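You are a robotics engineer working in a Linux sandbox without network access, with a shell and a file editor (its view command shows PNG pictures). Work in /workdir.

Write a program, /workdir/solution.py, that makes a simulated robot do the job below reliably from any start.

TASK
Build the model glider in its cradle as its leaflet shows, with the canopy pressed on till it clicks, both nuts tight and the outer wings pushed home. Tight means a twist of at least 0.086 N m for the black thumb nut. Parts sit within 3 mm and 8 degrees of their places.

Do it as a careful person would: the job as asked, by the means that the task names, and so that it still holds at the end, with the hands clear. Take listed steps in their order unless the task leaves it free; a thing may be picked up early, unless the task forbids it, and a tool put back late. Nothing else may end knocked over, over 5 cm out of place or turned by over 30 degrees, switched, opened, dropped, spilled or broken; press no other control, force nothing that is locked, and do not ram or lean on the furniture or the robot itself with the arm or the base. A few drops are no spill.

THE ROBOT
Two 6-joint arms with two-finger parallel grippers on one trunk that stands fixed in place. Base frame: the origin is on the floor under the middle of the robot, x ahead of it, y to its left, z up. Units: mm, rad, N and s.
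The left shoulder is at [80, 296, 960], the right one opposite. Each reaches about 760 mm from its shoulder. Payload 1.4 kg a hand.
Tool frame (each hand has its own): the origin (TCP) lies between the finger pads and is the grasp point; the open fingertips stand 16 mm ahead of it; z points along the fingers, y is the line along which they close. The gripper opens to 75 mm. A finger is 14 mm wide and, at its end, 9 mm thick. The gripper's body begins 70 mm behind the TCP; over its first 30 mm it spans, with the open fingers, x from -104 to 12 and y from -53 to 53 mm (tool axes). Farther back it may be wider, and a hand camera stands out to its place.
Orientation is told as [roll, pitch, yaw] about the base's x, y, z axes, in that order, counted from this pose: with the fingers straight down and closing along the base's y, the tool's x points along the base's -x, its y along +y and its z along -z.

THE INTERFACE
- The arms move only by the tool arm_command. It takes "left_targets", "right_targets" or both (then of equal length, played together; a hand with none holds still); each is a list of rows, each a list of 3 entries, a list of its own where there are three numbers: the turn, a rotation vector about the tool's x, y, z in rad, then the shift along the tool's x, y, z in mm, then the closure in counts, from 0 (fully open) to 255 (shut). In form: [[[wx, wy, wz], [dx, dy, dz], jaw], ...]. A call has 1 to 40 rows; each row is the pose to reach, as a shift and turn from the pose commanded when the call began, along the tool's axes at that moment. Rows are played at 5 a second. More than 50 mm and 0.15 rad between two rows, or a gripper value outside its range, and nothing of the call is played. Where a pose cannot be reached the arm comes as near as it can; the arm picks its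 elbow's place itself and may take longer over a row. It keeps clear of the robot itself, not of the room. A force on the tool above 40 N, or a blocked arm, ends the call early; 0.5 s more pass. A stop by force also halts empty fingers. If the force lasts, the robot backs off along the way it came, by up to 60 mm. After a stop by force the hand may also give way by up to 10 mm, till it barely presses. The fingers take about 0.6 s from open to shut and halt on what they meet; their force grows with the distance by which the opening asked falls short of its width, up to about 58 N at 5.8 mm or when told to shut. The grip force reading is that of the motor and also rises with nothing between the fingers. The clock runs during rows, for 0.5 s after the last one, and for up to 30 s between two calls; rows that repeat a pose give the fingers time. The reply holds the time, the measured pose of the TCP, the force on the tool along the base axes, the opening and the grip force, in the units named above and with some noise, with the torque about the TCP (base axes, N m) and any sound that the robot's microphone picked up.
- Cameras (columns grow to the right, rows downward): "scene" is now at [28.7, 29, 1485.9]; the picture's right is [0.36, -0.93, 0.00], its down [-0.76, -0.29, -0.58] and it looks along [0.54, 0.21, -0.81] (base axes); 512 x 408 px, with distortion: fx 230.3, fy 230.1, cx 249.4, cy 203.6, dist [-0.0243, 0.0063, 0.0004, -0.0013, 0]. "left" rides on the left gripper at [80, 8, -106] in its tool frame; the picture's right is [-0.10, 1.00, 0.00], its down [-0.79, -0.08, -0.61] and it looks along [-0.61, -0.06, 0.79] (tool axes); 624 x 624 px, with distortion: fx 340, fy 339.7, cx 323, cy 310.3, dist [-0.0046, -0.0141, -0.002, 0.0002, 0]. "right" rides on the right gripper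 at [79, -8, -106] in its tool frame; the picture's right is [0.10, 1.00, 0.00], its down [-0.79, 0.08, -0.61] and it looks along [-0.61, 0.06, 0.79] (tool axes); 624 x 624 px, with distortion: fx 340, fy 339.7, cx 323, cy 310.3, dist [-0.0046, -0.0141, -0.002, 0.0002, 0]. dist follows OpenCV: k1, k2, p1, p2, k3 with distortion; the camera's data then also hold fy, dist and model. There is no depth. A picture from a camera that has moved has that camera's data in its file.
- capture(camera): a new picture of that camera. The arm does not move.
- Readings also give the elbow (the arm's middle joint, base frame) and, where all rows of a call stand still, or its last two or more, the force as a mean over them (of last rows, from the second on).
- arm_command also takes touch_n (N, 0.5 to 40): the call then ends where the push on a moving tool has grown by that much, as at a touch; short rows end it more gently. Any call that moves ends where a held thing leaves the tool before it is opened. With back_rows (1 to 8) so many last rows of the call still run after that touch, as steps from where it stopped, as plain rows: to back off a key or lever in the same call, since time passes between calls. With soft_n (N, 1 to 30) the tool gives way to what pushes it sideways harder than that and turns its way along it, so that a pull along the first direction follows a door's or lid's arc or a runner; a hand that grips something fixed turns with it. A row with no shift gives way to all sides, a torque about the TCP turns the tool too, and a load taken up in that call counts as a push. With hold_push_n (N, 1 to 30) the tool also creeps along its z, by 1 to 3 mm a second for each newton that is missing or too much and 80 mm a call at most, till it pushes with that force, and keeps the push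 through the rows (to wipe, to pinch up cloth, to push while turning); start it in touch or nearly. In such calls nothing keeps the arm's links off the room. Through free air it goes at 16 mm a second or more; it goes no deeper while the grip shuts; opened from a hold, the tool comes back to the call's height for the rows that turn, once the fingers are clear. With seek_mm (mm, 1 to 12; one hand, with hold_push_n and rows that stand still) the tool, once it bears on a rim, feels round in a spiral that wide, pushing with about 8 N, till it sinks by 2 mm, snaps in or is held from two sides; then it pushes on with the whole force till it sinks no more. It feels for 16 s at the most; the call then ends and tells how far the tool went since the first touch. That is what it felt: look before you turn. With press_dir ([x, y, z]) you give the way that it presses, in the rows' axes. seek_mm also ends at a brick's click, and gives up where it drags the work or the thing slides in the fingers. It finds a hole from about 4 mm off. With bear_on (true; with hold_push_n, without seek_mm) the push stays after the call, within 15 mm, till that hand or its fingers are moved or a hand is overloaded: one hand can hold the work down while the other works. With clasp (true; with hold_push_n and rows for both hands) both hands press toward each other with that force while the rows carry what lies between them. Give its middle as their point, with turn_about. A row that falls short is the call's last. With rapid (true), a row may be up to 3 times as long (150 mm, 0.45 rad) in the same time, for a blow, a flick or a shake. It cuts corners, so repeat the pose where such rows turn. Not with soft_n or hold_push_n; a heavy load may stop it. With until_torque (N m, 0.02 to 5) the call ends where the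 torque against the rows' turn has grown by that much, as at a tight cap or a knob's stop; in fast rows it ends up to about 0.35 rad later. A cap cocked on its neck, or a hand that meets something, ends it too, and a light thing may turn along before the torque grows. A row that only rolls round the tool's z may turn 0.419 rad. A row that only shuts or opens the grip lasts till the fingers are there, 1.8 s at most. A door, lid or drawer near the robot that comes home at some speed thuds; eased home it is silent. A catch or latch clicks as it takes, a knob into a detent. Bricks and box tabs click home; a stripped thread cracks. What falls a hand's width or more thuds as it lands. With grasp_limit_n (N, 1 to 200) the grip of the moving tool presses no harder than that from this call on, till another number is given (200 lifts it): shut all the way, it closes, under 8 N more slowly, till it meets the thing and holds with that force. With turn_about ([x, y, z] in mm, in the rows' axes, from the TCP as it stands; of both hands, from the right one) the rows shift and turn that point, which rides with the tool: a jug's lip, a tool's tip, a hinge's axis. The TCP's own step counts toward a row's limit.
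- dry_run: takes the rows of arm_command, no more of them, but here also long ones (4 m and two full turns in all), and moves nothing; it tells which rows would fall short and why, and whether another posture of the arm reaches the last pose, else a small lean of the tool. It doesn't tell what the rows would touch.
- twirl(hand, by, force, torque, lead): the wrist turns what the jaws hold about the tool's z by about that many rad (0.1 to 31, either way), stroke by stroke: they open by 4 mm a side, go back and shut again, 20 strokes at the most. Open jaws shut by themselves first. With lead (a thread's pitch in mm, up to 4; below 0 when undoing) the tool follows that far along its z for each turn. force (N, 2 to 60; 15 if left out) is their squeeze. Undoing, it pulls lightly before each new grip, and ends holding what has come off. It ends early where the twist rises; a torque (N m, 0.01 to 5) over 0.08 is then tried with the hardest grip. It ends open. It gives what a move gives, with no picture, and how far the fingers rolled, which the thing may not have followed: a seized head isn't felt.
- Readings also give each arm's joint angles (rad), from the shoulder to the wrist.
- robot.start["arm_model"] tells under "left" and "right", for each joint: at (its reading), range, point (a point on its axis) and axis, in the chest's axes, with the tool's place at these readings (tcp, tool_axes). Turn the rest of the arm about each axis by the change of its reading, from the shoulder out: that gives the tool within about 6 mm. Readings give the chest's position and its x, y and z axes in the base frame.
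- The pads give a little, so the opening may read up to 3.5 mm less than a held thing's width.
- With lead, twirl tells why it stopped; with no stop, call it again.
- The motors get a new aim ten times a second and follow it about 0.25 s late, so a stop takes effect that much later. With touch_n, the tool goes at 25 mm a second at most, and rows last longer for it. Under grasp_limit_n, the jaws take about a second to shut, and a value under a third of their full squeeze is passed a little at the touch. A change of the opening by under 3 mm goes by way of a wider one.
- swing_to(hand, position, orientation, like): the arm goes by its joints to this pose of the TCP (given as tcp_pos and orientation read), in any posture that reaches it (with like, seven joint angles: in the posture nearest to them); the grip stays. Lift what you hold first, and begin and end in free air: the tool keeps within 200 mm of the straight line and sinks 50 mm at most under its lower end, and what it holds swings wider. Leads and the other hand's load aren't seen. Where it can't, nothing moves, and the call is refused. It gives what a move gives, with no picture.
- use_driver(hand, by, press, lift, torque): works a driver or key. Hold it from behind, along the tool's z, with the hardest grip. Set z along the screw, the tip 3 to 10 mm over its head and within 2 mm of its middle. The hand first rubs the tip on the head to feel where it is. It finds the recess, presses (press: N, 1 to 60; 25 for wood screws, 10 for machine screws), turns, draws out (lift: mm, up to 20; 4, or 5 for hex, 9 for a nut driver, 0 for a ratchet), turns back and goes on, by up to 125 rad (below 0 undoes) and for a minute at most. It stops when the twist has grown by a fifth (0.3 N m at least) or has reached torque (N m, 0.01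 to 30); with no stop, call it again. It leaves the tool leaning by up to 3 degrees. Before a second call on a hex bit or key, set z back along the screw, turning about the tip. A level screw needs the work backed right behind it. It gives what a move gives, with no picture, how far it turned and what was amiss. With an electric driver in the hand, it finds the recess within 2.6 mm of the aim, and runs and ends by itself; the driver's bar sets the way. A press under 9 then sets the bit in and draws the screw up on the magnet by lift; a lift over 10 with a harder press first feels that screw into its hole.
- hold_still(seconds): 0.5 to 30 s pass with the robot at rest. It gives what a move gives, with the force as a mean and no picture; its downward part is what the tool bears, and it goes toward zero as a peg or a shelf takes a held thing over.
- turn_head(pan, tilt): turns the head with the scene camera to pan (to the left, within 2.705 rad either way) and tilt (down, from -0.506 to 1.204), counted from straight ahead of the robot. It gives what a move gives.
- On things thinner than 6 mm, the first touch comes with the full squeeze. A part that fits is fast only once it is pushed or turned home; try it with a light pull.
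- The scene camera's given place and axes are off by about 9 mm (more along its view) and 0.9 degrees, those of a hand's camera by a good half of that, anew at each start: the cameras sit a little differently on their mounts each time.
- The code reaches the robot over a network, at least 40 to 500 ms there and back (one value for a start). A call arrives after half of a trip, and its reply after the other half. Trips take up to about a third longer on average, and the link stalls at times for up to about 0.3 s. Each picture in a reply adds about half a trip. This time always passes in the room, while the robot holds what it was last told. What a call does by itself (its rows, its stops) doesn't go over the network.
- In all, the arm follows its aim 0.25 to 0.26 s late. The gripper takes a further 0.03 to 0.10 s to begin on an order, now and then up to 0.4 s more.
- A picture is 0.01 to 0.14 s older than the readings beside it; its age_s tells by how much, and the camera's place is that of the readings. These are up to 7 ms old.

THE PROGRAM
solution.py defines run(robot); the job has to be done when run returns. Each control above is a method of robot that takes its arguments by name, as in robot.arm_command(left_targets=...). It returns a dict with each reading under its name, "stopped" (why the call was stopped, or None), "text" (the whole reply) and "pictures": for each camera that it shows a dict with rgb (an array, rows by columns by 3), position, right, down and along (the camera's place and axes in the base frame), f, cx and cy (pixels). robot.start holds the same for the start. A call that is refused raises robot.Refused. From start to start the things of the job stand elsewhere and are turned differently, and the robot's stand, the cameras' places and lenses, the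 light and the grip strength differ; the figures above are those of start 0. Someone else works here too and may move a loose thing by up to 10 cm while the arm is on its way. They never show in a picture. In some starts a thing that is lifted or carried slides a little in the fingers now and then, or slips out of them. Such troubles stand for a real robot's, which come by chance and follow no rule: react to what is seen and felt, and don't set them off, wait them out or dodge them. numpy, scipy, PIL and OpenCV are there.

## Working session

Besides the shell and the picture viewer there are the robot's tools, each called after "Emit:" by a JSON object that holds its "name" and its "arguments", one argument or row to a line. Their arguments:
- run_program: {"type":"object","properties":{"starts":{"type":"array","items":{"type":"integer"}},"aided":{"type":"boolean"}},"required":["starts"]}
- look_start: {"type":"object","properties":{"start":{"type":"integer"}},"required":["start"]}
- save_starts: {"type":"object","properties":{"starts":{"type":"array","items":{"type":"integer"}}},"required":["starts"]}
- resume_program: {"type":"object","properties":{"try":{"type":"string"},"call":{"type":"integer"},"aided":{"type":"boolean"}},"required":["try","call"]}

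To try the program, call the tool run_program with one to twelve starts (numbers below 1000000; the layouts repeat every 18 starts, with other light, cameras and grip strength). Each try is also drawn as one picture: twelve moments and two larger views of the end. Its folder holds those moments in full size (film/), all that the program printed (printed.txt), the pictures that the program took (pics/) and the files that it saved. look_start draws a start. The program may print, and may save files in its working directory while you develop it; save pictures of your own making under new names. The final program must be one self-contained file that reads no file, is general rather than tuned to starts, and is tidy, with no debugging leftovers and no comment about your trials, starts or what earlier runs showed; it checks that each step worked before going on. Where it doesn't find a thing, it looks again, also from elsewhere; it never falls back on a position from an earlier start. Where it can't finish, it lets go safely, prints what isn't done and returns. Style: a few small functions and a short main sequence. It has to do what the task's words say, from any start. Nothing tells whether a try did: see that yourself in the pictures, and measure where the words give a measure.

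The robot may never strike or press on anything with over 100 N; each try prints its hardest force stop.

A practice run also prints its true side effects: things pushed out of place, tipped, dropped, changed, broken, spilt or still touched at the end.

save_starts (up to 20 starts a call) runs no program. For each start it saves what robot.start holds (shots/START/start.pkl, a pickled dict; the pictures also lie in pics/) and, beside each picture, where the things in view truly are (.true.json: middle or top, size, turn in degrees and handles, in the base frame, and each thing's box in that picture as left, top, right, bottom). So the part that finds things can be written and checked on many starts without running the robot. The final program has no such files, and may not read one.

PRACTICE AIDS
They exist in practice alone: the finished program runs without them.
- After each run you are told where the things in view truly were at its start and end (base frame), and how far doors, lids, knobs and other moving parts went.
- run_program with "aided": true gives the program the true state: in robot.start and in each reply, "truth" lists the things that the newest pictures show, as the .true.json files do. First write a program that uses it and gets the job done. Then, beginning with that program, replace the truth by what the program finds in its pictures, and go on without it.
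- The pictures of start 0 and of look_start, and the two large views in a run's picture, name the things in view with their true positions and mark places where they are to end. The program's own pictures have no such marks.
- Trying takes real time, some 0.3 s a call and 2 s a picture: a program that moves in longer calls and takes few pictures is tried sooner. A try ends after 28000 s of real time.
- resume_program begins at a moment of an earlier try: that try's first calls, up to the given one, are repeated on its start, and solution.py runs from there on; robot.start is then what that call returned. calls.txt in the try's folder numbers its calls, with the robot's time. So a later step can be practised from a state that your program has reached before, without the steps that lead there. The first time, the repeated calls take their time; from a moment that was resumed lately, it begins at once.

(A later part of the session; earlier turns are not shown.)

```bash
cd /workdir && cat src/40_arm.py src/45_parts.py
```

```text
# ---------------------------------------------------------------- arms

DOWN = np.diag([-1.0, 1, -1])
LINKS, ELBOW_BEND, WRIST_TO_TCP = np.array([264, np.hypot(245, 60), 74]), np.arctan2(60, 245), np.array([44, 0, 166.35])
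LOWEST, HIGHEST = np.array([-2.5, -1.5, 0.4, -1.536, -1.536, -2.059]), np.array([2.5, 2.059, 3.05, 1.536, 1.536, 2.059])
# What the readings miss: the shoulder's shift, the joints' offsets, their flex and play under load, and the tool's seat.
ERROR_SPREAD = np.r_[20, 20, 5, 0.05, 0.012, 0.012, 0.03, 0.03, 0.03, 0.002, 0.002, 0.005, 0.005, [0.002] * 4, spread(0.7, 0.4)]
FRICTION = np.array([3, 8, 6, 6, 4, 3]) / 1000  # by this much each moving joint trails its command
STIFFNESS = np.array([80, 80, 80, 10, 10, 10]) * 1000  # N mm per rad
USUAL_ERRORS = np.r_[np.zeros(9), 0.001, 0.001, 0.005, 0.002, [0.002] * 4, np.zeros(6)]


class Trouble(Exception):
    """A step has not gone as it should."""


class OutOfReach(Trouble):
    """A move would take a joint past its limit, or has no clear way."""


class Blocked(Trouble):
    """A hand has met something before its goal."""


def link_ends(joints):
    """Radius and height of the elbow, of the forearm's end and of the wrist, from the shoulder."""
    slopes = np.cumsum(joints[1:4]) - (0, ELBOW_BEND, 0)
    return 20 + np.cumsum(LINKS * np.sin(slopes)), np.cumsum(LINKS * np.cos(slopes))


def forward(joints):
    radius, height = link_ends(joints)
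    turn = rz(joints[0]) @ ry(joints[1:4].sum() - np.pi) @ rx(joints[4]) @ rz(joints[5]) @ DOWN
    return pose(rz(joints[0]) @ (radius[2], 0, height[2]) + turn @ WRIST_TO_TCP, turn)


def inverse(tool):
    """The joints for a pose of the tool, or for an array of poses. Out of reach, the elbow comes out beyond its limit."""
    turn = tool[..., :3, :3] @ DOWN
    x, y, z = np.moveaxis(tool[..., :3, 3] - tool[..., :3, :3] @ WRIST_TO_TCP, -1, 0)
    azimuth = np.arctan2(y, x)
    cos, sin = np.cos(azimuth)[..., None], np.sin(azimuth)[..., None]
    outward, sideways = cos * turn[..., 0, :] + sin * turn[..., 1, :], cos * turn[..., 1, :] - sin * turn[..., 0, :]
    slope = np.pi + np.arctan2(outward[..., 2], turn[..., 2, 2])
    radius, height = np.hypot(x, y) - 20 - LINKS[2] * np.sin(slope), z - LINKS[2] * np.cos(slope)
    stretch = (radius ** 2 + height ** 2 - LINKS[0] ** 2 - LINKS[1] ** 2) / (2 * LINKS[0] * LINKS[1])
    bend = np.arccos(stretch.clip(-1, 1))
    shoulder = np.arctan2(radius, height) - np.arctan2(LINKS[1] * np.sin(bend), LINKS[0] + LINKS[1] * np.cos(bend))
    elbow, lean, roll = bend + ELBOW_BEND, -np.arcsin(sideways[..., 2].clip(-1, 1)), np.arctan2(sideways[..., 0], sideways[..., 1])
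    return np.stack([azimuth, shoulder, elbow, slope - shoulder - elbow, lean, roll], -1)


def leeway(joints):
    return np.minimum(joints - LOWEST, HIGHEST - joints).min(-1)


def deflection(joints, errors):
    """How far the links stand from the joints' readings."""
    (elbow, forearm, wrist), slope = link_ends(joints)[0], joints[1:4].sum()
    hand = wrist + 66 * np.sin(slope) * np.cos(joints[4])
    load = 0.01 * np.array([1.2 * elbow + forearm + 1.2 * hand, forearm + 1.2 * hand - 2.2 * elbow,
                            1.2 * (hand - forearm), 55 * np.sin(joints[4]) * np.cos(slope)])
    return errors[3:9] + np.r_[0, errors[9:13] * load + errors[13:17] * np.tanh(load / 0.05), 0]


def separation(one, other, lever=100):
    """The distance between two poses in mm, a turn counted at the end of a lever."""
    return norm(to_step(inv(one) @ other) * (1, 1, 1, lever, lever, lever))


def steps_between(start, end, stride):
    """Evenly spaced joints from start to end, near enough to each other for rows. A nearly straight elbow must move slowly."""
    steps = (to_step(inv(forward(a)) @ forward(b)) for a, b in pairwise(np.linspace(start, end, 5)))
    sweep = 4 * max(max(norm(step[:3]), 333 * norm(step[3:])) for step in steps)
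    stretch = abs(end[2] - start[2]) * np.interp(min(start[2], end[2]), (0.6, 1.3), (1300, 0))
    return list(np.linspace(start, end, int(max(sweep, stretch) / stride) + 2)[1:])


class Arm(Thing):
    """An arm with its hand and camera. Its pose is that of the fingers, corrected for what the readings miss."""

    def __init__(self, robot, name, side):
        super().__init__(name, hand_shape())
        self.robot, self.side, self.shoulder = robot, side, pose((60, 300 * side, 960))
        self.errors, self.sightings, self.jaw, self.load, self.clicked = USUAL_ERRORS.copy(), [], 0, None, False
        self.fingers = {side: Thing('finger', finger_shape(side), parent=self) for side in (1, -1)}
        self.take(robot.start)
        self.aim, self.picture = self.joints, None
        self.mount = self.rated_mount = inv(self.shoulder @ forward(self.joints)) @ camera_pose(robot.start['pictures'][name])

    @property
    def lag(self):
        """How far the joints trail their command, less what a nearly straight elbow makes of a small distance."""
        lag = self.aim - self.joints
        return lag - (lag[2] - np.clip(lag[2], -0.006, 0.006)) * np.array([0, -0.5, 1, -0.5, 0, 0])

    @property
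    def holds(self):
        return self.width > 75 * (1 - self.jaw / 255) + 1.2

    def tool(self, joints, errors=None):
        errors = self.errors if errors is None else errors
        return pose(errors[:3]) @ self.shoulder @ forward(joints + deflection(joints, errors)) @ from_step(errors[17:])

    def solve_roughly(self, tools):
        return inverse(inv(pose(self.errors[:3]) @ self.shoulder) @ tools @ from_step(-self.errors[17:])) - self.errors[3:9]

    def solve(self, tool):
        """The joints' readings at which the fingers truly have this pose."""
        rough = self.solve_roughly(tool)
        return rough + self.errors[3:9] - deflection(rough, self.errors)

    def take(self, reply):
        turn = Rotation.from_euler('xyz', reply[self.name + '_orientation']).as_matrix() @ DOWN
        self.read(pose(reply[self.name + '_tcp_pos'], turn))
        self.width = reply[self.name + '_width']
        for sound in re.findall('snap|click|pop', ' '.join(re.findall('heard:.*', reply['text']))):
            self.clicked = sound != 'pop'
        self.force, self.torque = np.array(reply[self.name + '_wrist_force']), np.array(reply[self.name + '_ft_torque'])  #dev
        for side, finger in self.fingers.items():
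            finger.place = pose((0, side * self.width / 2, 0))
        return reply

    def order(self, control, **arguments):
        try:
            return self.take(control(**arguments))
        except self.robot.Refused as refusal:
            raise Trouble(f'the {self.name} arm refused a move: {refusal}') from refusal

    def read(self, reading):
        self.joints = inverse(inv(self.shoulder) @ reading)
        self.place = self.tool(self.joints)

    def look(self):
        shot = self.robot.capture(camera=self.name)['pictures'][self.name]
        self.read(camera_pose(shot) @ inv(self.rated_mount))
        picture = Picture(shot, self.pose @ self.mount)
        picture.shot, picture.joints = shot, self.joints
        picture.cover([self, *self.fingers.values()])
        self.picture = picture
        return picture

    def find_fingers(self, shots):
        """Finds how the camera sits on the hand, from pictures of the open fingers."""
        pictures = [Picture(shot, self.mount) for shot in shots]
        one = Thing('finger', self.fingers[1].shape, self.fingers[1].place)
        other = Thing('finger', self.fingers[-1].shape, inv(one.place) @ self.fingers[-1].place, one)
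        for shift in (5, 1):
            fit(pictures, one, spread(shift, 0.4), [one, other], self.mount)
        self.mount = self.fingers[1].place @ inv(one.pose) @ self.mount

    def calibrate(self, landmark):
        """Finds the errors that best explain where the camera has seen a fixed landmark."""
        def misses(scaled):
            errors = USUAL_ERRORS + scaled * ERROR_SPREAD
            seen = [to_step(inv(landmark) @ self.tool(joints, errors) @ self.mount @ sighting) for joints, sighting in self.sightings]
            return np.r_[(np.array(seen) / spread(0.5, 0.15)).ravel(), scaled]
        scaled = least_squares(misses, (self.errors - USUAL_ERRORS) / ERROR_SPREAD, max_nfev=8).x
        self.errors = USUAL_ERRORS + scaled * ERROR_SPREAD
        self.place = self.tool(self.joints)

    def play(self, path, stride=40, **options):
        """Commands the joints through the path, and keeps track of where the command ends. False if a twist ended it."""
        if leeway(np.array(path)).min() < min(leeway(self.aim), 0):
            raise OutOfReach(f'the {self.name} arm cannot reach that far')
        path = [joints for start, end in pairwise([self.aim, *path]) for joints in steps_between(start, end, stride)]
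        for first in range(0, len(path), 40):
            part, origin = path[first:first + 40], inv(forward(self.aim))
            rows = [[step[3:].tolist(), step[:3].tolist(), self.jaw] for step in (to_step(origin @ forward(joints)) for joints in part)]
            reply = self.order(self.robot.arm_command, **{self.name + '_targets': rows}, rapid=stride > 45, **options)
            short = 'as far as the arm can' in reply['text']
            self.aim = self.joints if short or reply['stopped'] else part[-1]
            if short:
                self.renew_aim()
            if 'torque grew' in (reply['stopped'] or ''):
                return False
            if 'left the tool' in (reply['stopped'] or ''):
                self.lose_load()
            if short or reply['stopped']:
                raise Trouble(f'the {self.name} arm was stopped: {reply["stopped"] or "out of reach"}')
        return True

    def lose_load(self):
        if self.load:
            self.load.forget()
        self.load = None

    def follow(self, corners):
        """Moves through these joints' readings, in free air."""
        lag = FRICTION * np.tanh(np.diff([self.joints, *corners], axis=0) / 0.015)
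        self.play(np.clip(np.array(corners) + lag, LOWEST + 0.005, HIGHEST - 0.005))
        if abs(self.lag).max() > 0.06:
            say('DIVERGED', fmt((self.aim - self.joints) * 1000, 0), loud=True)  #dev
            self.renew_aim()

    def line_to(self, goal, stride=15):
        """Moves the fingers straight to the goal."""
        step = to_step(inv(self.pose) @ goal)
        shares = np.linspace(0, 1, int(separation(self.pose, goal, 330) / stride) + 2)[1:]
        path = np.array([self.solve(self.pose @ from_step(share * step)) for share in shares])
        kept = np.exp(-abs(path - self.joints) / 0.015)
        self.play(path + kept * self.lag + (1 - kept) * FRICTION * np.sign(path - self.joints))

    def poise(self, goal, way, within, tries=5):
        """Comes up to the goal along the way. Each move ends a little off by chance, so it is made anew till the readings agree."""
        end = self.solve(goal)
        back = self.solve(pose(-7 * way) @ goal) - end
        aim = end - FRICTION * np.tanh(back / 0.005)
        for _ in range(tries):
            self.play([aim + back, aim + back / 2, aim], 15)
            miss = (self.pose - goal)[:3, 3]
            note('poise', self, goal)  #dev
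            if miss @ way < -7:
                raise Blocked(f'something is in the way of the {self.name} hand')
            if norm(np.cross(miss, way)) < within and abs(miss @ way) < 2 * within:
                break
            aim += (end - self.joints) * min(0.7, 0.02 / abs(end - self.joints).max())

    def glide(self, tools, stride=40, force=(0, 0, 0), **options):
        """Takes the fingers through these poses, bearing with the force on what is there. False if a twist ended it."""
        levers = np.array([(forward(self.joints + 1e-4 * step) - forward(self.joints))[:3, 3] for step in np.eye(6)]) / 1e-4
        path = [self.solve(tool) + levers @ force / STIFFNESS for tool in tools]
        path = [joints for joints in path[:-1] if leeway(joints) > 0.01] + path[-1:]
        return self.play(path + FRICTION * np.tanh(np.diff([self.joints, *path], axis=0) / 0.001), stride, **options)

    def stir(self, centre, axes, force=(0, 0, 0)):
        """Goes twice round an ellipse with these half-axes, and back to its centre."""
        count = np.arange(1, 22)
        shifts = np.minimum(1, np.minimum(count, 21 - count) / 3)[:, None] * np.c_[np.cos(0.6 * count), np.sin(0.6 * count)] @ axes
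        self.glide([pose(shift) @ centre for shift in shifts], force=force)

    def open_to(self, width):
        self.jaw = int(np.clip(round(255 * (1 - width / 75)), 0, 255))
        self.play([self.aim])

    def renew_aim(self):
        """Sets the command outright, which rows only ever change by steps."""
        self.aim = self.joints + np.clip(self.lag, -0.015, 0.015)
        tool = self.shoulder @ forward(self.aim)
        turn = Rotation.from_matrix(tool[:3, :3] @ DOWN).as_euler('xyz')
        self.order(self.robot.swing_to, hand=self.name, position=tool[:3, 3].tolist(), orientation=turn.tolist())
# ---------------------------------------------------------------- the parts, how to hold them and where they go

Grip, Site = namedtuple('Grip', 'tool width cost'), namedtuple('Site', 'pose rest')
ACROSS, ALONG, AROUND = np.radians([0, 180]), np.radians([90, 270]), np.radians(np.arange(0, 360, 15))
LIFT = np.outer((0, 15, 50), UP)
DIHEDRAL, THREAD, PIN, TAIL_HOLE = 0.12, 5.5, 6.3, pose((-7.2, 0, 0))


def fingertips_at(x, y, floor, yaw, tilt):
    """The tool's pose with the pads about x and y and the fingertips down to the floor. The tilt is about the line of closing."""
    height = floor + 5 * np.cos(tilt) + 6 * abs(np.sin(tilt))
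    return pose((x, y, height), rz(yaw) @ ry(-tilt) @ DOWN) @ pose((0, 0, -11))


def grips(shape, spots, yaws, tilt_cost):
    """Ways to hold a shape, at spots of (x, y, floor, cost), or at a pinch a little short of them."""
    found, surface = [], np.vstack([shape.points, shape.skin])
    for (*spot, cost), yaw, tilt, short in product(spots, yaws, np.radians(range(-45, 66, 5)), (0, 4)):
        tool = pose(rz(yaw) @ (-short, 0, 0)) @ fingertips_at(*spot, yaw, tilt)
        side, across, depth = apply(inv(tool), surface).T
        between = (side < 6) & (side > 0.87 * depth - 20.5) & (abs(depth) < 16)
        held, on_pads = across[between], across[between & (side > -6)]
        if len(on_pads) and np.ptp(held) < np.ptp(on_pads) + 4:
            found.append(Grip(tool @ pose((0, (held.min() + held.max()) / 2, 0)), np.ptp(held), cost + tilt_cost * tilt ** 2 + 0.6 * short))
    return found


def swivel(angle):
    """A turn of the tailplane about the hole for its stud."""
    return TAIL_HOLE @ pose(turn=rz(angle)) @ inv(TAIL_HOLE)


class Socket(namedtuple('Socket', 'body seat depth way push')):
    """Where a part goes: its pose on the body, how deep it goes in along which of its own axes, and how far the hand pushes on."""

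    @property
    def pose(self):
        return self.body.pose @ self.seat

    @property
    def inward(self):
        return self.pose[:3, :3] @ self.way

    def tool(self, arm, before, aside=0):
        """The tool's pose that holds the load so far before the seat. At the end of the arm's reach the load leans a little."""
        place = self.pose[:3, 3] - before * self.inward + aside
        tools = np.array([pose(place, ry(-lean) @ self.pose[:3, :3]) for lean in np.radians(range(8))]) @ inv(arm.load.place)
        return tools[np.minimum(leeway(arm.solve_roughly(pose((4, 0, 0)) @ tools)), 0.04).argmax()]


class Part(Thing):
    """A part of the glider. Its seat is its place on the body that takes it; it goes in by its depth, along its way.
    It goes in just as well with any of its turns about the vertical, and at a pinch askew, to be twisted home later.
    It rests on its holder, if it has one, at that height."""

    def __init__(self, name, shape, body, seat, depth, spots, yaws=ACROSS,
                 turns=(0,), askew=(), holder=None, height=0, way=(0, 0, -1), push=6, dullness=1, roll=2, hole=None, clamps=None, squeeze=75, tilt_cost=1, falls=(np.eye(3),)):
        super().__init__(name, shape)
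        self.grips = grips(shape, spots, yaws, tilt_cost)
        self.turns = np.array([pose(turn=rz(turn)) for turn in turns])
        self.seatings = np.array([*self.turns, *(raised(swivel(angle), PIN) for angle in askew)])
        self.body, self.seat, self.depth, self.way, self.hole, self.clamps = body, seat, depth, np.array(way, float), hole, clamps
        self.holder, self.upright = holder and Thing(name + "'s holder", holder), pose((0, 0, TABLE + height))
        self.push, self.dullness, self.roll, self.squeeze, self.falls = push, dullness, roll, squeeze, falls
        self.rest, self.origin, self.grasped, self.hints = self.upright, None, None, []

    @property
    def lying(self):
        """Its pose, with the height and slant that its way of resting gives it."""
        shift = self.pose @ inv(self.rest)
        level = pose(turn=rz(heading(shift))) @ self.rest
        return pose((self.middle - apply(level, self.shape.middle)) * (1, 1, 0)) @ level

    @property
    def berth(self):
        return 4 * (self.name == 'pod' and self.parent is None)

    @property
    def on_holder(self):
        return self.holder is not None and self.rest is self.upright

    @property
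    def engaged(self):
        """Whether it sticks in its socket, at least part of the way."""
        return norm((self.pose - self.goal)[:3, 3]) < self.depth + 4

    @property
    def slid(self):
        """Whether it has moved much in the fingers."""
        return separation(inv(self.grasped), inv(self.place), 30) > 6

    def standing(self, turn):
        """Its pose, turned so, with its middle over the origin and its lowest point level with it."""
        corners = self.shape.corners @ turn.T
        return pose(-np.r_[(turn @ self.shape.middle)[:2], corners[:, 2].min()], turn)

    def forget(self):
        self.parent = self.place = None

    @property
    def goal(self):
        return (self.body.goal if self.body.parent is None and isinstance(self.body, Part) else self.body.pose) @ self.seat

    @property
    def entry(self):
        """Shifts from the goal that the hand passes through."""
        mouth = self.goal[:3, :3] @ self.way * -(self.depth + 12)
        return [*LIFT[:2], mouth, mouth + (0, 0, 25)]


def glider_parts(cradle):
    """The parts in the order of the leaflet."""
    def by_chord(rear, spans, shallow):
        spots = [(rear, y, floor, abs(y) / 40 + cost) for y, (floor, cost) in product(spans, ((-3, 0), (0.9, shallow)))]
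        return dict(spots=spots, yaws=ALONG, height=18, push=4.5)

    def nut(name, plate, x, z):
        return Part(name, nut_shape(), fuselage, pose((x, 0, z + THREAD)), 3.5, [(0, 0, 1.3, 0)], AROUND,
                    turns=AROUND, push=3.5, hole=pose(), clamps=plate, squeeze=3)

    def wing(colour, side):
        rails = [box(-30, 30, side * y0, side * y1, -18, top) for y0, y1, top in ((13, 133, -12), (19, 27, 0), (119, 127, 0))]
        spots = [(28, side * y, floor, cost) for y, floor, cost in ((10, -3, 0), (38, -3, 0.5), (60, -3, 1), (38, 1, 1.5), (10, 1, 1.5), (60, 1, 2))]
        return Part(colour + ' wing', wing_shape(colour, side), centre, pose((0, side * 45.6, -0.3), rx(side * DIHEDRAL)), 25, spots, ALONG,
                    holder=Shape([('', rail) for rail in rails]), height=18, way=(0, -side, 0), push=9)

    fuselage = Part('fuselage', fuselage_shape(), cradle, pose((4.6, 0, 29.8)), 9.5, [(20, 0, 13, 0), (-5, 0, 13, 0.5), (-25, 0, 13, 1)],
                    holder=trestle_shape(), height=16)
    centre = Part('wing centre', centre_shape(), fuselage, pose((29.5, 0, 45.7)), 17.5,
                  holder=rack_shape(-41, 130, 50, 30), **by_chord(28, (20, -20, 40, -40), 2))
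    parts = [fuselage,
             Part('battery', battery_shape(), fuselage, pose((-34.65, 0, 15.7)), 14, [(0, 0, 16.5, 0)], turns=ACROSS),
             Part('weight', weight_shape(), fuselage, pose((-68.6, 0, 16.2)), 13.5, [(0, 0, 16.5, 0)], AROUND, turns=AROUND),
             Part('canopy', canopy_shape(), fuselage, pose((-50, 0, 29.8)), 11, [(8, 0, 2.5, 0)], push=10),
             Part('tailplane', tailplane_shape(), fuselage, pose((182.25, 0, 31.5)), 13.5, holder=rack_shape(-128, 43, 50, 30),
                  hole=TAIL_HOLE, askew=np.outer((0.35, 0.6, 0.85, 1.1), (1, -1)).flat, **by_chord(21, (0, 7, -7), 0.6)),
             centre, nut('wing nut', 'wing centre', 19.3, 55.7), nut('tail nut', 'tailplane', 175.05, 37.3),
             Part('fin', fin_shape(), fuselage, pose((216.9, 0, 31.5)), 11, [(8, 0, 22, 0), (13, 0, 35, 0.2), (3, 0, 22, 0.5), (7, 0, 35, 0.6), (11, 0, 42, 0.9)], holder=stand_shape(), height=20),
             Part('pod', pod_shape(), fuselage, pose((74.1, 0, 33.7)), 12, [(-1, 0, 42, 0)], dullness=1.25, roll=7, tilt_cost=3),
             wing('green', 1), wing('red', -1)]
    return {part.name: part for part in parts}


def fixtures(cradle):
    """What the hands keep clear of besides the parts: the leaflet, the other kits on the table, and the robot's trunk."""
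    blocks = {'leaflet': apply(pose((227, 0, 0), ry(0.64)), box(0, 60, -135, 255, 0, 340)), 'building board': box(-125, 90, 415, 800, 0, 20),
              'other kits': box(-130, 300, 465, 800, 0, 55)}
    found = [Thing(name, Shape([('white', block)]), cradle.pose) for name, block in blocks.items()]
    return [*found, Thing('trunk', Shape([('black', box(-200, 130, -380, 380, 600, 1060))]), pose())]
```

```bash
cd /workdir && cat src/50_bench.py src/55_plan.py
```

```text
# ---------------------------------------------------------------- the bench: what is where, and ways between

SURE, LIKELY = 0.95, 0.72  # what a find must be worth to end a search, and to count at all
SIGHT = np.array([-0.22, 0, 0.975])


def gaps(bodies, obstacles, most):
    """How near shapes at poses come to the table and to each obstacle."""
    found = np.full(1 + len(obstacles), float(most))
    for shape, where in bodies:
        found[0] = min(found[0], apply(where, shape.corners)[:, 2].min() - TABLE)
        for k, thing in enumerate(obstacles, 1):
            between, far = inv(thing.pose) @ where, most + thing.berth
            if thing.shape.gap(apply(between, shape.middle)[None], shape.radius + far) < shape.radius + far:
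                gap = min(thing.shape.gap(apply(between, shape.probes), far), shape.gap(apply(inv(between), thing.shape.probes), far))
                found[k] = min(found[k], gap - thing.berth)
    return found


def hand_at(arm, tool, width):
    return [(arm.shape, tool)] + [(finger.shape, tool @ pose((0, side * width / 2, 0))) for side, finger in arm.fingers.items()]


def is_hidden(point, camera, obstacles):
    return any(thing.shape.hides(apply(inv(thing.pose), [point]), apply(inv(thing.pose), camera[:3, 3]), 2)[0] for thing in obstacles)


class Bench:
    """The robot's arms and all that is known to be on the table."""

    def __init__(self, robot):
        self.robot = robot
        self.arms = [Arm(robot, 'left', 1), Arm(robot, 'right', -1)]
        self.cradle = Thing('cradle', cradle_shape())
        self.parts, self.fixtures, self.stand_place = glider_parts(self.cradle), [], None

    @property
    def things(self):
        holders = [part.holder for part in self.parts.values() if part.holder]
        return [thing for thing in (self.cradle, *self.parts.values(), *holders) if thing.place is not None]

    def nearest_arm(self, point):
        return min(self.arms, key=lambda arm: norm(arm.pose[:3, 3] - point))

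    def obstacles(self, *ignored):
        return [thing for thing in self.things if not any(thing.rides_on(other) for other in ignored)] + self.fixtures

    def clearance(self, arm, joints):
        tool = arm.tool(joints)
        load = [(arm.load.shape, tool @ arm.load.place)] if arm.load else []
        return gaps(hand_at(arm, tool, arm.width) + load, self.obstacles(arm), 25).min()

    def travel(self, arm, end):
        """Takes the arm to these joints by the lowest clear way, with the other arm out of it."""
        for other in self.arms:
            if other is not arm and abs(other.joints - self.parking(other)).max() > 0.1 and not other.load:
                self.travel_alone(other, self.parking(other))
        self.travel_alone(arm, end)

    def travel_alone(self, arm, end):
        if leeway(end) < 0:
            raise OutOfReach(f'the {arm.name} arm cannot reach that far')
        wanted, ways = min(self.clearance(arm, arm.joints), self.clearance(arm, end)) - 2, []
        for lift in [*np.outer((0, 0.08, 0.16, 0.28, 0.45), (0, 1, 0, 0, 0, 0)), *np.outer((0.15, 0.3, 0.5), (0, 1, -0.9, 0, 0, 0))]:
            corners = [arm.joints - lift, end - lift, end] if lift.any() else [end]
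            path = [joints for start, stop in pairwise([arm.joints, *corners]) for joints in steps_between(start, stop, 25)]
            ways.append((min(self.clearance(arm, joints) for joints in path), corners))
            if ways[-1][0] >= wanted:
                break
        clear, corners = max(ways, key=lambda way: way[0])
        if clear < min(wanted, 4):
            raise OutOfReach(f'the {arm.name} arm has no clear way')
        arm.follow(corners)

    @staticmethod
    def parking(arm):
        return np.array([arm.side * 0.9, 0.0, 1.6, 1.3, 0, 0])

    def views(self, arm, point, distance):
        """Joints at which the camera has the point in the open part of its picture, the plainest views first."""
        azimuth, found = np.arctan2(*(point - arm.shoulder[:3, 3])[1::-1]), []
        for turn, lean, tilt in product(np.radians([0, 40, -40, 80, -80]), np.radians([0, 20, -20, 40, -40]), np.radians(np.arange(-15, 61, 15))):
            tool = pose(point, rz(azimuth + turn) @ rx(lean) @ ry(-tilt) @ DOWN) @ pose(-arm.mount[:3, 3] - distance * SIGHT)
            joints = arm.solve(tool)
            if leeway(joints) > 0.15 and tool[2, 3] > TABLE + 130 and self.clearance(arm, joints) >= 25:
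                found.append((tilt ** 2 + lean ** 2 + 0.2 * turn ** 2, joints))
        return [joints for _, joints in sorted(found, key=lambda view: view[0])]

    def tour(self, arm, views):
        """Yields a picture from each of these views that the arm can get to."""
        for view in views:
            with suppress(OutOfReach):
                self.travel(arm, view)
                yield arm.look()

    def look_around(self, arm, point, blockers, count):
        """Takes a picture from where the arm is, and then, one by one, so many from other places. Yields whether the arm has moved."""
        arm.look()
        yield False
        views = [view for view in self.views(arm, point, 250) if not is_hidden(point, arm.tool(view) @ arm.mount, blockers)]
        for _ in islice(self.tour(arm, views[::max(1, min(4, len(views) // count))]), count):
            yield True

    def search(self, picture, thing, rest, sigma, rider=None):
        """Looks for the thing, with what may come with it, all over a picture. Returns what the best find is worth, and its pose."""
        def find(guess):
            trial = Thing(thing.name, thing.shape, guess)
            riders = [Thing('rider', *rider, trial)] if rider else []
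            for scale in (1, 0.5):
                support = fit([picture], trial, sigma * scale, [trial, *riders, *others], pose(trial.middle, rz(heading(guess @ inv(rest)))))
            shown = picture.shows(apply(trial.pose, thing.shape.skin), others).mean()
            apart = all(other.shape.gap(apply(inv(other.pose), trial.middle[None]), 3) > 2 for other in others + self.fixtures if 'holder' not in other.name)
            return apart * (support + colour_scores(picture, thing.shape, trial.pose[None])[0] / 2) * min(1, 0.35 + shown) * (shown > 0.45), trial.pose

        others = [other for other in self.things if not other.rides_on(thing) and other is not getattr(thing, 'holder', None)]
        worth, where = max([(0, None), *map(find, guesses(picture, thing.shape, rest, others))], key=lambda found: found[0])
        if worth < 0.45:
            return worth, where
        middle, turns = pose(apply(where, thing.shape.middle)), (np.pi,) if worth > SURE else (np.pi, 0.5, -0.5, 1.1, -1.1, 2.6, -2.6)
        return max([(worth, where), *(find(middle @ pose(turn=rz(turn)) @ inv(middle) @ where) for turn in turns)], key=lambda found: found[0])

    def find_cradle(self):
        shot = self.robot.start['pictures']['scene']
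        for pan in (0, 0.4, -0.4, None):
            worth, where = self.search(Picture(shot, camera_pose(shot)), self.cradle, pose((0, 0, TABLE)), spread((6, 6, 1), (0.5, 0.5, 3)))
            if worth > 0.9:
                self.cradle.place = self.cradle.anchor = pose((*where[:2, 3], TABLE), rz(heading(where)))
                self.fixtures = fixtures(self.cradle)
                return
            if pan is None:
                raise Trouble('the cradle was not found')
            for arm in self.arms:
                self.travel_alone(arm, self.parking(arm))
            self.robot.turn_head(pan=pan, tilt=1.0)
            shot = self.robot.capture(camera='scene')['pictures']['scene']

    def sight_cradle(self, picture, unsure):
        """Where a picture shows the cradle, and how sure that is."""
        home, finds = self.cradle.anchor, [(0, None)]
        for guess in [home, *(guesses(picture, self.cradle.shape, pose((0, 0, TABLE)), [], 3) if unsure > 0.2 else [])]:
            trial = Thing('cradle', self.cradle.shape, guess)
            for sigma in (spread(3 + 9 * unsure, 0.5 + 2 * unsure), spread(2 + 4 * unsure, 0.7 + unsure), spread(2, 0.7)):
                support = fit([picture], trial, sigma, [trial])
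            if separation(trial.pose, home, 250) < 25 + 70 * unsure:
                finds.append((support, trial.pose))
        return max(finds, key=lambda find: find[0])

    def calibrate(self, arm):
        """Looks at the cradle from very different postures, to learn how far the arm's readings are off."""
        shots = [self.robot.start['pictures'][arm.name]]
        arm.find_fingers(shots)
        views = self.views(arm, apply(self.cradle.pose, (60, 0, 10)), 310)
        chosen = views[:1]
        for _ in range(16):
            chosen.append(max(views, key=lambda view: min(norm((view - old) * (1, 1, 1, 1, 1.5, 0.6)) for old in chosen)))
        for picture in self.tour(arm, chosen):
            shots.append(picture.shot)
            support, where = self.sight_cradle(picture, 0.5 ** len(arm.sightings))
            if support: show(self, Thing('cradle', self.cradle.shape, where), [picture], self.cradle.anchor, support)  #dev
            if support > 0.62:
                arm.sightings.append((picture.joints, inv(picture.camera) @ where))
                arm.calibrate(self.cradle.anchor)
            if len(arm.sightings) == 6:
                break
        if len(arm.sightings) < 4:
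            raise Trouble(f'the {arm.name} camera does not make out the cradle')
        arm.find_fingers(shots)
        arm.calibrate(self.cradle.anchor)

    def spot(self, picture, part, least):
        """Looks for a loose part all over a picture, and notes where it is, if the find is worth more than the least. Returns that worth, or else 0."""
        def find(rest, slant, in_holder=None):
            sigma, rider = spread((4, 4, 1 + slant), (0.3 + slant, 0.3 + slant, 5)), part.holder and in_holder is not None and (part.holder.shape, in_holder)
            worth, where = self.search(picture, part, rest, sigma, rider)
            return worth * (1 - slant / 50), where, where if slant else rest, in_holder

        finds = [find(part.upright, 0, pose(-np.array(slot))) for slot in [(0, 0, 0), SPARE_SLOT][:1 + (part.name == 'fin')]]
        if part.grasped is not None:
            finds += [find(pose((0, 0, TABLE + slant)) @ part.standing(turn), slant) for turn, slant in product(part.falls, (0, 7))]
        worth, where, rest, in_holder = max(finds, key=lambda found: found[0])
        if worth > 0.6: show(self, Thing(part.name, part.shape, where), [picture], where, worth)  #dev
        if worth * part.dullness > 0.55:
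            part.hints.append((worth, where[:3, 3]))
        worth = worth and worth * part.dullness * np.interp(norm(where[:3, 3] - picture.eye), (400, 550), (1, 0.7))
        if worth <= least:
            return 0
        part.rest, part.place = rest, where
        if part.on_holder and (part.origin is None or part.name == 'fin'):
            part.holder.place = part.lying @ in_holder
        return worth

    def survey(self, parts):
        """Looks over the table, from one place after another, and closer wherever a part may have shown, until all are found for sure or all has been seen twice."""
        def look_at(point, distance, choice):
            for arm in sorted(self.arms, key=lambda arm: -arm.side * point[1]):
                for picture in self.tour(arm, self.views(arm, point, distance)[choice:choice + 3]):
                    best.update({part: self.spot(picture, part, best[part]) or best[part] for part in parts if best[part] < SURE})
                    return

        best = dict.fromkeys(parts, LIKELY)
        for part in parts:
            part.forget()
            part.hints = []
        spots = [(80, -170), (80, 140), (60, 330), (60, -300), (190, 280), (0, 0), (190, -200), (-50, 230), (-50, -180), (-100, 340)]
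        for choice in (0, 4):
            for point in apply(self.cradle.pose, [(x, y, 0) for x, y in spots]):
                if min(best.values()) < 0.85:
                    look_at(point, 330, choice)
            for part, rank in product(parts, range(3)):
                if best[part] < SURE and part.hints:
                    part.hints.sort(key=lambda hint: hint[0])
                    look_at(part.hints.pop()[1], 250, choice + 3 * rank)
        say('SURVEY', ' '.join('%s %.2f' % (part.name[:6], best[part]) for part in parts if best[part] < 1.1), loud=True)  #dev
        if any(part.place is None for part in parts):
            raise Trouble(' and '.join(f'the {part.name}' for part in parts if part.place is None) + ' could not be found')
# ---------------------------------------------------------------- choosing arm and grip

Plan = namedtuple('Plan', 'cost arm grip goal')
ROOM = 8  # by this much the jaws stand wider than what they are to take
AWKWARD = 5.6  # a plan that costs more is worth a detour
FINGER_EDGE = pose((13.8, 0, -7.7))  # the tool, from the point of the fingers' far edge with which they push


def strain(arm, tools, way):
    """For poses of the tool, a cost for how near the joints come to their limits."""
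    least = np.min([leeway(arm.solve_roughly(pose(shift) @ tools)) for shift in way], axis=0)
    return np.where(least > 0.04, 0.1 / np.maximum(least, 0.04), np.inf)


def crowding(arm, tool, width, way, obstacles, weights=1):
    """A cost for how near the hand comes to the table and the obstacles on its way."""
    nearest = 10
    for shift in way:
        nearest = np.minimum(nearest, gaps(hand_at(arm, pose(shift) @ tool, width + ROOM), obstacles, 10))
        if nearest.min() < 0.8:
            return np.inf
    return (weights * (10 - nearest) ** 2).sum() / 100


def hindrance(arm, part, grip, where, way, obstacles):
    """The crowding of the hand that has the part there. What the part does not rest on is known less well, and counts for more."""
    near = [thing for thing in obstacles if thing.shape.gap(apply(inv(thing.pose), (where @ grip.tool)[None, :3, 3]), 220) < 220]
    weights = np.array([1, 1, *(1 if way is not LIFT or (part.holder and 'holder' in thing.name) else 4 for thing in near)])
    return crowding(arm, where @ grip.tool, grip.width, way, [Thing(part.name, part.shape, where), *near], weights)


def can_bring(bench, arm, where, way):
    """Whether the hand has the reach and the room to bring its load there, as it now sits in the fingers."""
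    grip = Grip(inv(arm.load.place), arm.width, 0)
    return strain(arm, where @ grip.tool, way) + hindrance(arm, arm.load, grip, where, way, bench.obstacles(arm)) < np.inf


def best_plan(arms, part, start, ends, entry, obstacles):
    """The best arm and grip with which the part can be taken at the start and brought to one of the ends, or None."""
    def room(arm, grip, where, way):
        key = tuple((where @ grip.tool).round(1).flat)
        if key not in known:
            known[key] = hindrance(arm, part, grip, where, way, obstacles)
        return known[key]

    tools = np.array([grip.tool for grip in part.grips])
    costs = np.array([strain(arm, start @ tools, LIFT) + strain(arm, ends[:, None] @ tools, entry) for arm in arms])
    costs += np.add.outer([(end[2, 3] > ends[0, 2, 3] + 3) * (1.5 + abs(heading(end))) for end in ends], [grip.cost for grip in part.grips])
    known, best = {}, Plan(np.inf, None, None, None)
    for a, e, g in zip(*np.unravel_index(np.argsort(costs, axis=None), costs.shape)):
        arm, grip, cost = arms[a], part.grips[g], costs[a, e, g]
        if cost >= best.cost or (best.arm and len(known) > 100):
            break
        cost += room(arm, grip, start, LIFT)
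        cost += cost < best.cost and is_hidden(apply(start, part.shape.middle), raised(start @ grip.tool @ arm.mount, 30), obstacles)
        if cost < best.cost and cost + room(arm, grip, ends[e], entry) < best.cost:
            best = Plan(cost + room(arm, grip, ends[e], entry), arm, grip, ends[e])
    return best if best.arm else None


def hinders(bench, other, part):
    """Whether it is the other part that keeps the hands from taking this one, or from bringing it to its seat."""
    return any(best_plan(bench.arms, part, part.lying, ends, way, bench.obstacles(part, other))
               and not best_plan(bench.arms, part, part.lying, ends, way, bench.obstacles(part))
               for ends, way in ((part.lying[None], LIFT), (part.goal @ part.seatings, part.entry)))


def when_due(bench, part):
    """The obstacles as they will stand when it is the part's turn."""
    parts, fin = list(bench.parts.values()), bench.parts['fin']
    earlier = [other for other in parts[:parts.index(part)] if other.parent is None]
    spare = [Thing('fin', fin.shape, fin.holder.pose @ pose(SPARE_SLOT))] if parts.index(part) < parts.index(fin) else []
    return bench.obstacles(part, *earlier) + spare + [Thing(other.name, other.shape, other.goal) for other in earlier]


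def free_spots(bench, part):
    """A few roomy spots on the table."""
    others, spots, chosen = bench.obstacles(part) + when_due(bench, part), [], []
    for x, y in product(range(-60, 141, 20), range(-260, 381, 20)):
        spot = apply(bench.cradle.anchor, (x, y, 0))
        room = min(other.shape.distance(apply(inv(other.pose), [spot + (0, 0, 10)]))[0] for other in others)
        if abs(y) > 100 and room > part.shape.radius + 12:
            spots.append((abs(spot[0] - 400) + abs(spot[1] - 200) / 2 - 3 * min(room, 80), spot))
    for _, spot in sorted(spots, key=lambda item: item[0]):
        if len(chosen) < 3 and all(norm(spot - other) > 70 for other in chosen):
            chosen.append(spot)
    return chosen


def stopovers(bench, part):
    """Poses to which the part can be moved, to be taken anew."""
    if part.name == 'fin':
        nudged = [pose((x, y, 0)) @ bench.stand_place for x, y in ((0, 22), (-24, 24), (-34, 0), (0, 35), (24, 24), (0, -22))]
        return [part.holder.pose @ pose(SPARE_SLOT)] + [
            where for where in nudged if gaps([(part.holder.shape, where)], bench.obstacles(part, part.holder), 5)[1:].min() > 2]
    if part.name == 'tailplane' and part.on_holder:
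        shifts = product(np.radians((-22, 22, -35, 35, -46, 46, -55, 55)), ((0, 0, 0), (-10, 0, 0), (10, 0, 0)))
        others = bench.obstacles(part, part.holder, bench.parts['wing centre'].holder)
        places = [part.holder.pose @ pose(turn=rz(yaw)) @ pose(shift) for yaw, shift in shifts]
        return [where for where in places if gaps([(part.shape, where)], others, 5)[1:].min() > 4]
    spots = [] if part.name == 'fuselage' else free_spots(bench, part)
    return [pose(spot, rz(yaw)) @ pose(part.shape.middle * (-1, -1, 0)) for spot, yaw in product(spots, np.radians([0, 45, -45, 90, -90]))]


def plan_stopover(bench, part, in_the_way):
    """If the part is in the way, or cannot go to its seat well from where it is: a plan that takes it to a better place."""
    later, dragged = when_due(bench, part), part.name == 'tailplane' and part.on_holder
    overhung = not part.holder and gaps([(part.shape, raised(part.lying, height)) for height in (25, 50)], later, 5)[1:].min() < 5
    direct = not (overhung or in_the_way) and best_plan(bench.arms, part, part.lying, part.goal @ part.seatings, part.entry, later)
    if direct and direct.cost < (2.2 if part.name == 'fin' else AWKWARD if part.on_holder else 4.5):
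        return None
    best, least = None, direct.cost - 0.5 if direct else np.inf
    for tried, stopover in enumerate(stopovers(bench, part)):
        first = Plan(0, None, None, stopover) if dragged else best_plan(bench.arms, part, part.lying, stopover @ part.turns, LIFT, bench.obstacles(part))
        second = first and first.cost < least and best_plan(bench.arms, part, stopover, part.goal @ part.seatings, part.entry, later)
        if second and max(first.cost, second.cost) < least:
            best, least = first, max(first.cost, second.cost)
        if least < (4.8 if dragged else 2.7 + 0.2 * tried):
            break
    return best


def plan_wrench(bench, plate, goal):
    """A plan to straddle the tailplane slantwise with the open fingers, and so to turn it on its rails as far toward the goal as may be, or None."""
    step, obstacles, plans = to_step(inv(plate.lying) @ goal), bench.obstacles(plate), []
    skews = np.sign(step[5]) * np.r_[0.58, 0.7, np.linspace(0.82, 0.82 + abs(step[5]), 9)]
    for arm, yaw, tilt in product(bench.arms, ALONG, np.radians(range(0, 56, 5))):
        tools = [fingertips_at(0, 0, 1.5, yaw + skew, tilt) for skew in skews]
        costs = strain(arm, plate.lying @ tools, LIFT)
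        costs += [cost < np.inf and crowding(arm, plate.lying @ tool, 75 - ROOM, LIFT[:2], obstacles) for tool, cost in zip(tools, costs)]
        for share, cost in zip(np.arange(1, 9) / 8, np.maximum.accumulate(costs)[3:]):
            plans.append(Plan(cost + tilt ** 2 - 5 * share, arm, Grip(tools[0], 75 - ROOM, 0), plate.lying @ from_step(share * step)))
    plan = min(plans, key=lambda plan: plan.cost)
    return plan if plan.cost < np.inf else None


def plan_poke(bench, plate, poses):
    """The arm, and poses of its tool, that push the tailplane through these poses, with the shut fingers on its leading edge."""
    side, obstacles, best = -np.sign(heading(inv(poses[0]) @ poses[-1])), bench.obstacles(plate), (np.inf, None, None)
    for arm, span, height, yaw, tilt in product(bench.arms, (44, 52), (3, 9), np.radians(range(-45, 46, 15)), np.radians(range(20, 56, 7))):
        edge = np.array([0.24 * span - 24.2, side * span, height])
        points = [apply(poses[0], edge + (-10, 2 * side, 0)), *(apply(where, edge) for where in poses)]
        tools = np.array([pose(point, rz(yaw) @ ry(-tilt) @ DOWN) @ FINGER_EDGE for point in points])
        cost = strain(arm, tools, LIFT).max() + (tilt - 0.7) ** 2 + 0.3 * yaw ** 2 + height / 10 + span / 40
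        cost += cost < best[0] and crowding(arm, tools[0], -ROOM, LIFT, [plate, *obstacles])
        cost += cost < best[0] and max(crowding(arm, tool, -ROOM, LIFT[:1], obstacles) for tool in tools[::-5])
        best = (cost, arm, tools) if cost < best[0] else best
    if not best[1]:
        raise OutOfReach(f'neither arm can push the {plate.name} round')
    say('POKE', best[1].name, '%.1f' % best[0], fmt(to_step(inv(poses[0]) @ best[2][1] @ pose((-13.8, 0, 7.7), DOWN)) * (1, 1, 1, 57, 57, 57), 0), loud=True)  #dev
    return best[1:]


def plan_touch(bench, plate, touches, start, end):
    """A plan to take the plate from the start to the end with one of these touches of the open fingers."""
    touched = copy(plate)
    touched.grips = touches
    plan = best_plan(bench.arms, touched, start, end[None], LIFT, bench.obstacles(plate))
    if not plan:
        raise OutOfReach(f'neither arm can get at the {plate.name}')
    return plan


def plan_press(bench, plate, start, end):
    """A plan to press on the tailplane with a fingertip on either side of its stud, and to twist it between these angles."""
    touches = [Grip(TAIL_HOLE @ fingertips_at(0, 0, 7.5, yaw, tilt), 30 - ROOM, (tilt - 0.3) ** 2 + 3 * yaw ** 2)
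               for yaw, tilt in product(np.radians(range(-40, 41, 10)), np.radians(range(10, 61, 5)))]
    return plan_touch(bench, plate, touches, plate.goal @ swivel(start), plate.goal @ swivel(end))


def plan_squaring(bench, plate):
    """A plan to set the wide open fingers just before the leading edge of the wing centre."""
    touches = [Grip(pose((-35, 0, 4.5), ry(-tilt) @ DOWN) @ FINGER_EDGE, 68 - ROOM, 4 * (tilt - 0.5) ** 2) for tilt in np.radians(range(10, 46, 5))]
    return plan_touch(bench, plate, touches, plate.goal, plate.goal)


def plan_strokes(bench, nut):
    """The arm, and poses of the tool in the seated nut's frame, for the longest clockwise stroke that is within reach and clear."""
    obstacles, runs = bench.obstacles(nut), []
    turns = np.array([pose(turn=rz(angle)) for angle in np.arange(2.6, -2.6, -0.1)])
    for arm, grip in product(bench.arms, nut.grips):
        if abs(heading(grip.tool[:3, :3] @ DOWN)) < 0.01 and grip.tool[2, 0] < 0.01:
            tool = raised(grip.tool, np.interp(-grip.tool[2, 0], (0.35, 0.7), (4.5, 2.7)))
            tools = raised(nut.goal, -THREAD) @ turns @ tool
            costs = np.where(arm.solve_roughly(tools)[:, 2] > 0.72, strain(arm, tools, LIFT[:2]), np.inf)
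            costs = [cost + crowding(arm, raised(at, -1.5), grip.width, LIFT[:1], obstacles) if cost < 2 else np.inf for at, cost in zip(tools, costs)]
            for first, count in product(range(len(turns)), range(6, 25)):
                if first + count <= len(turns):
                    runs.append((grip.cost + max(costs[first:first + count]) + 60 / count, arm, turns[first:first + count] @ tool))
    cost, arm, stroke = min(runs, key=lambda run: run[0])
    if cost == np.inf:
        raise Trouble(f'the {nut.name} cannot be turned')
    return arm, stroke
```

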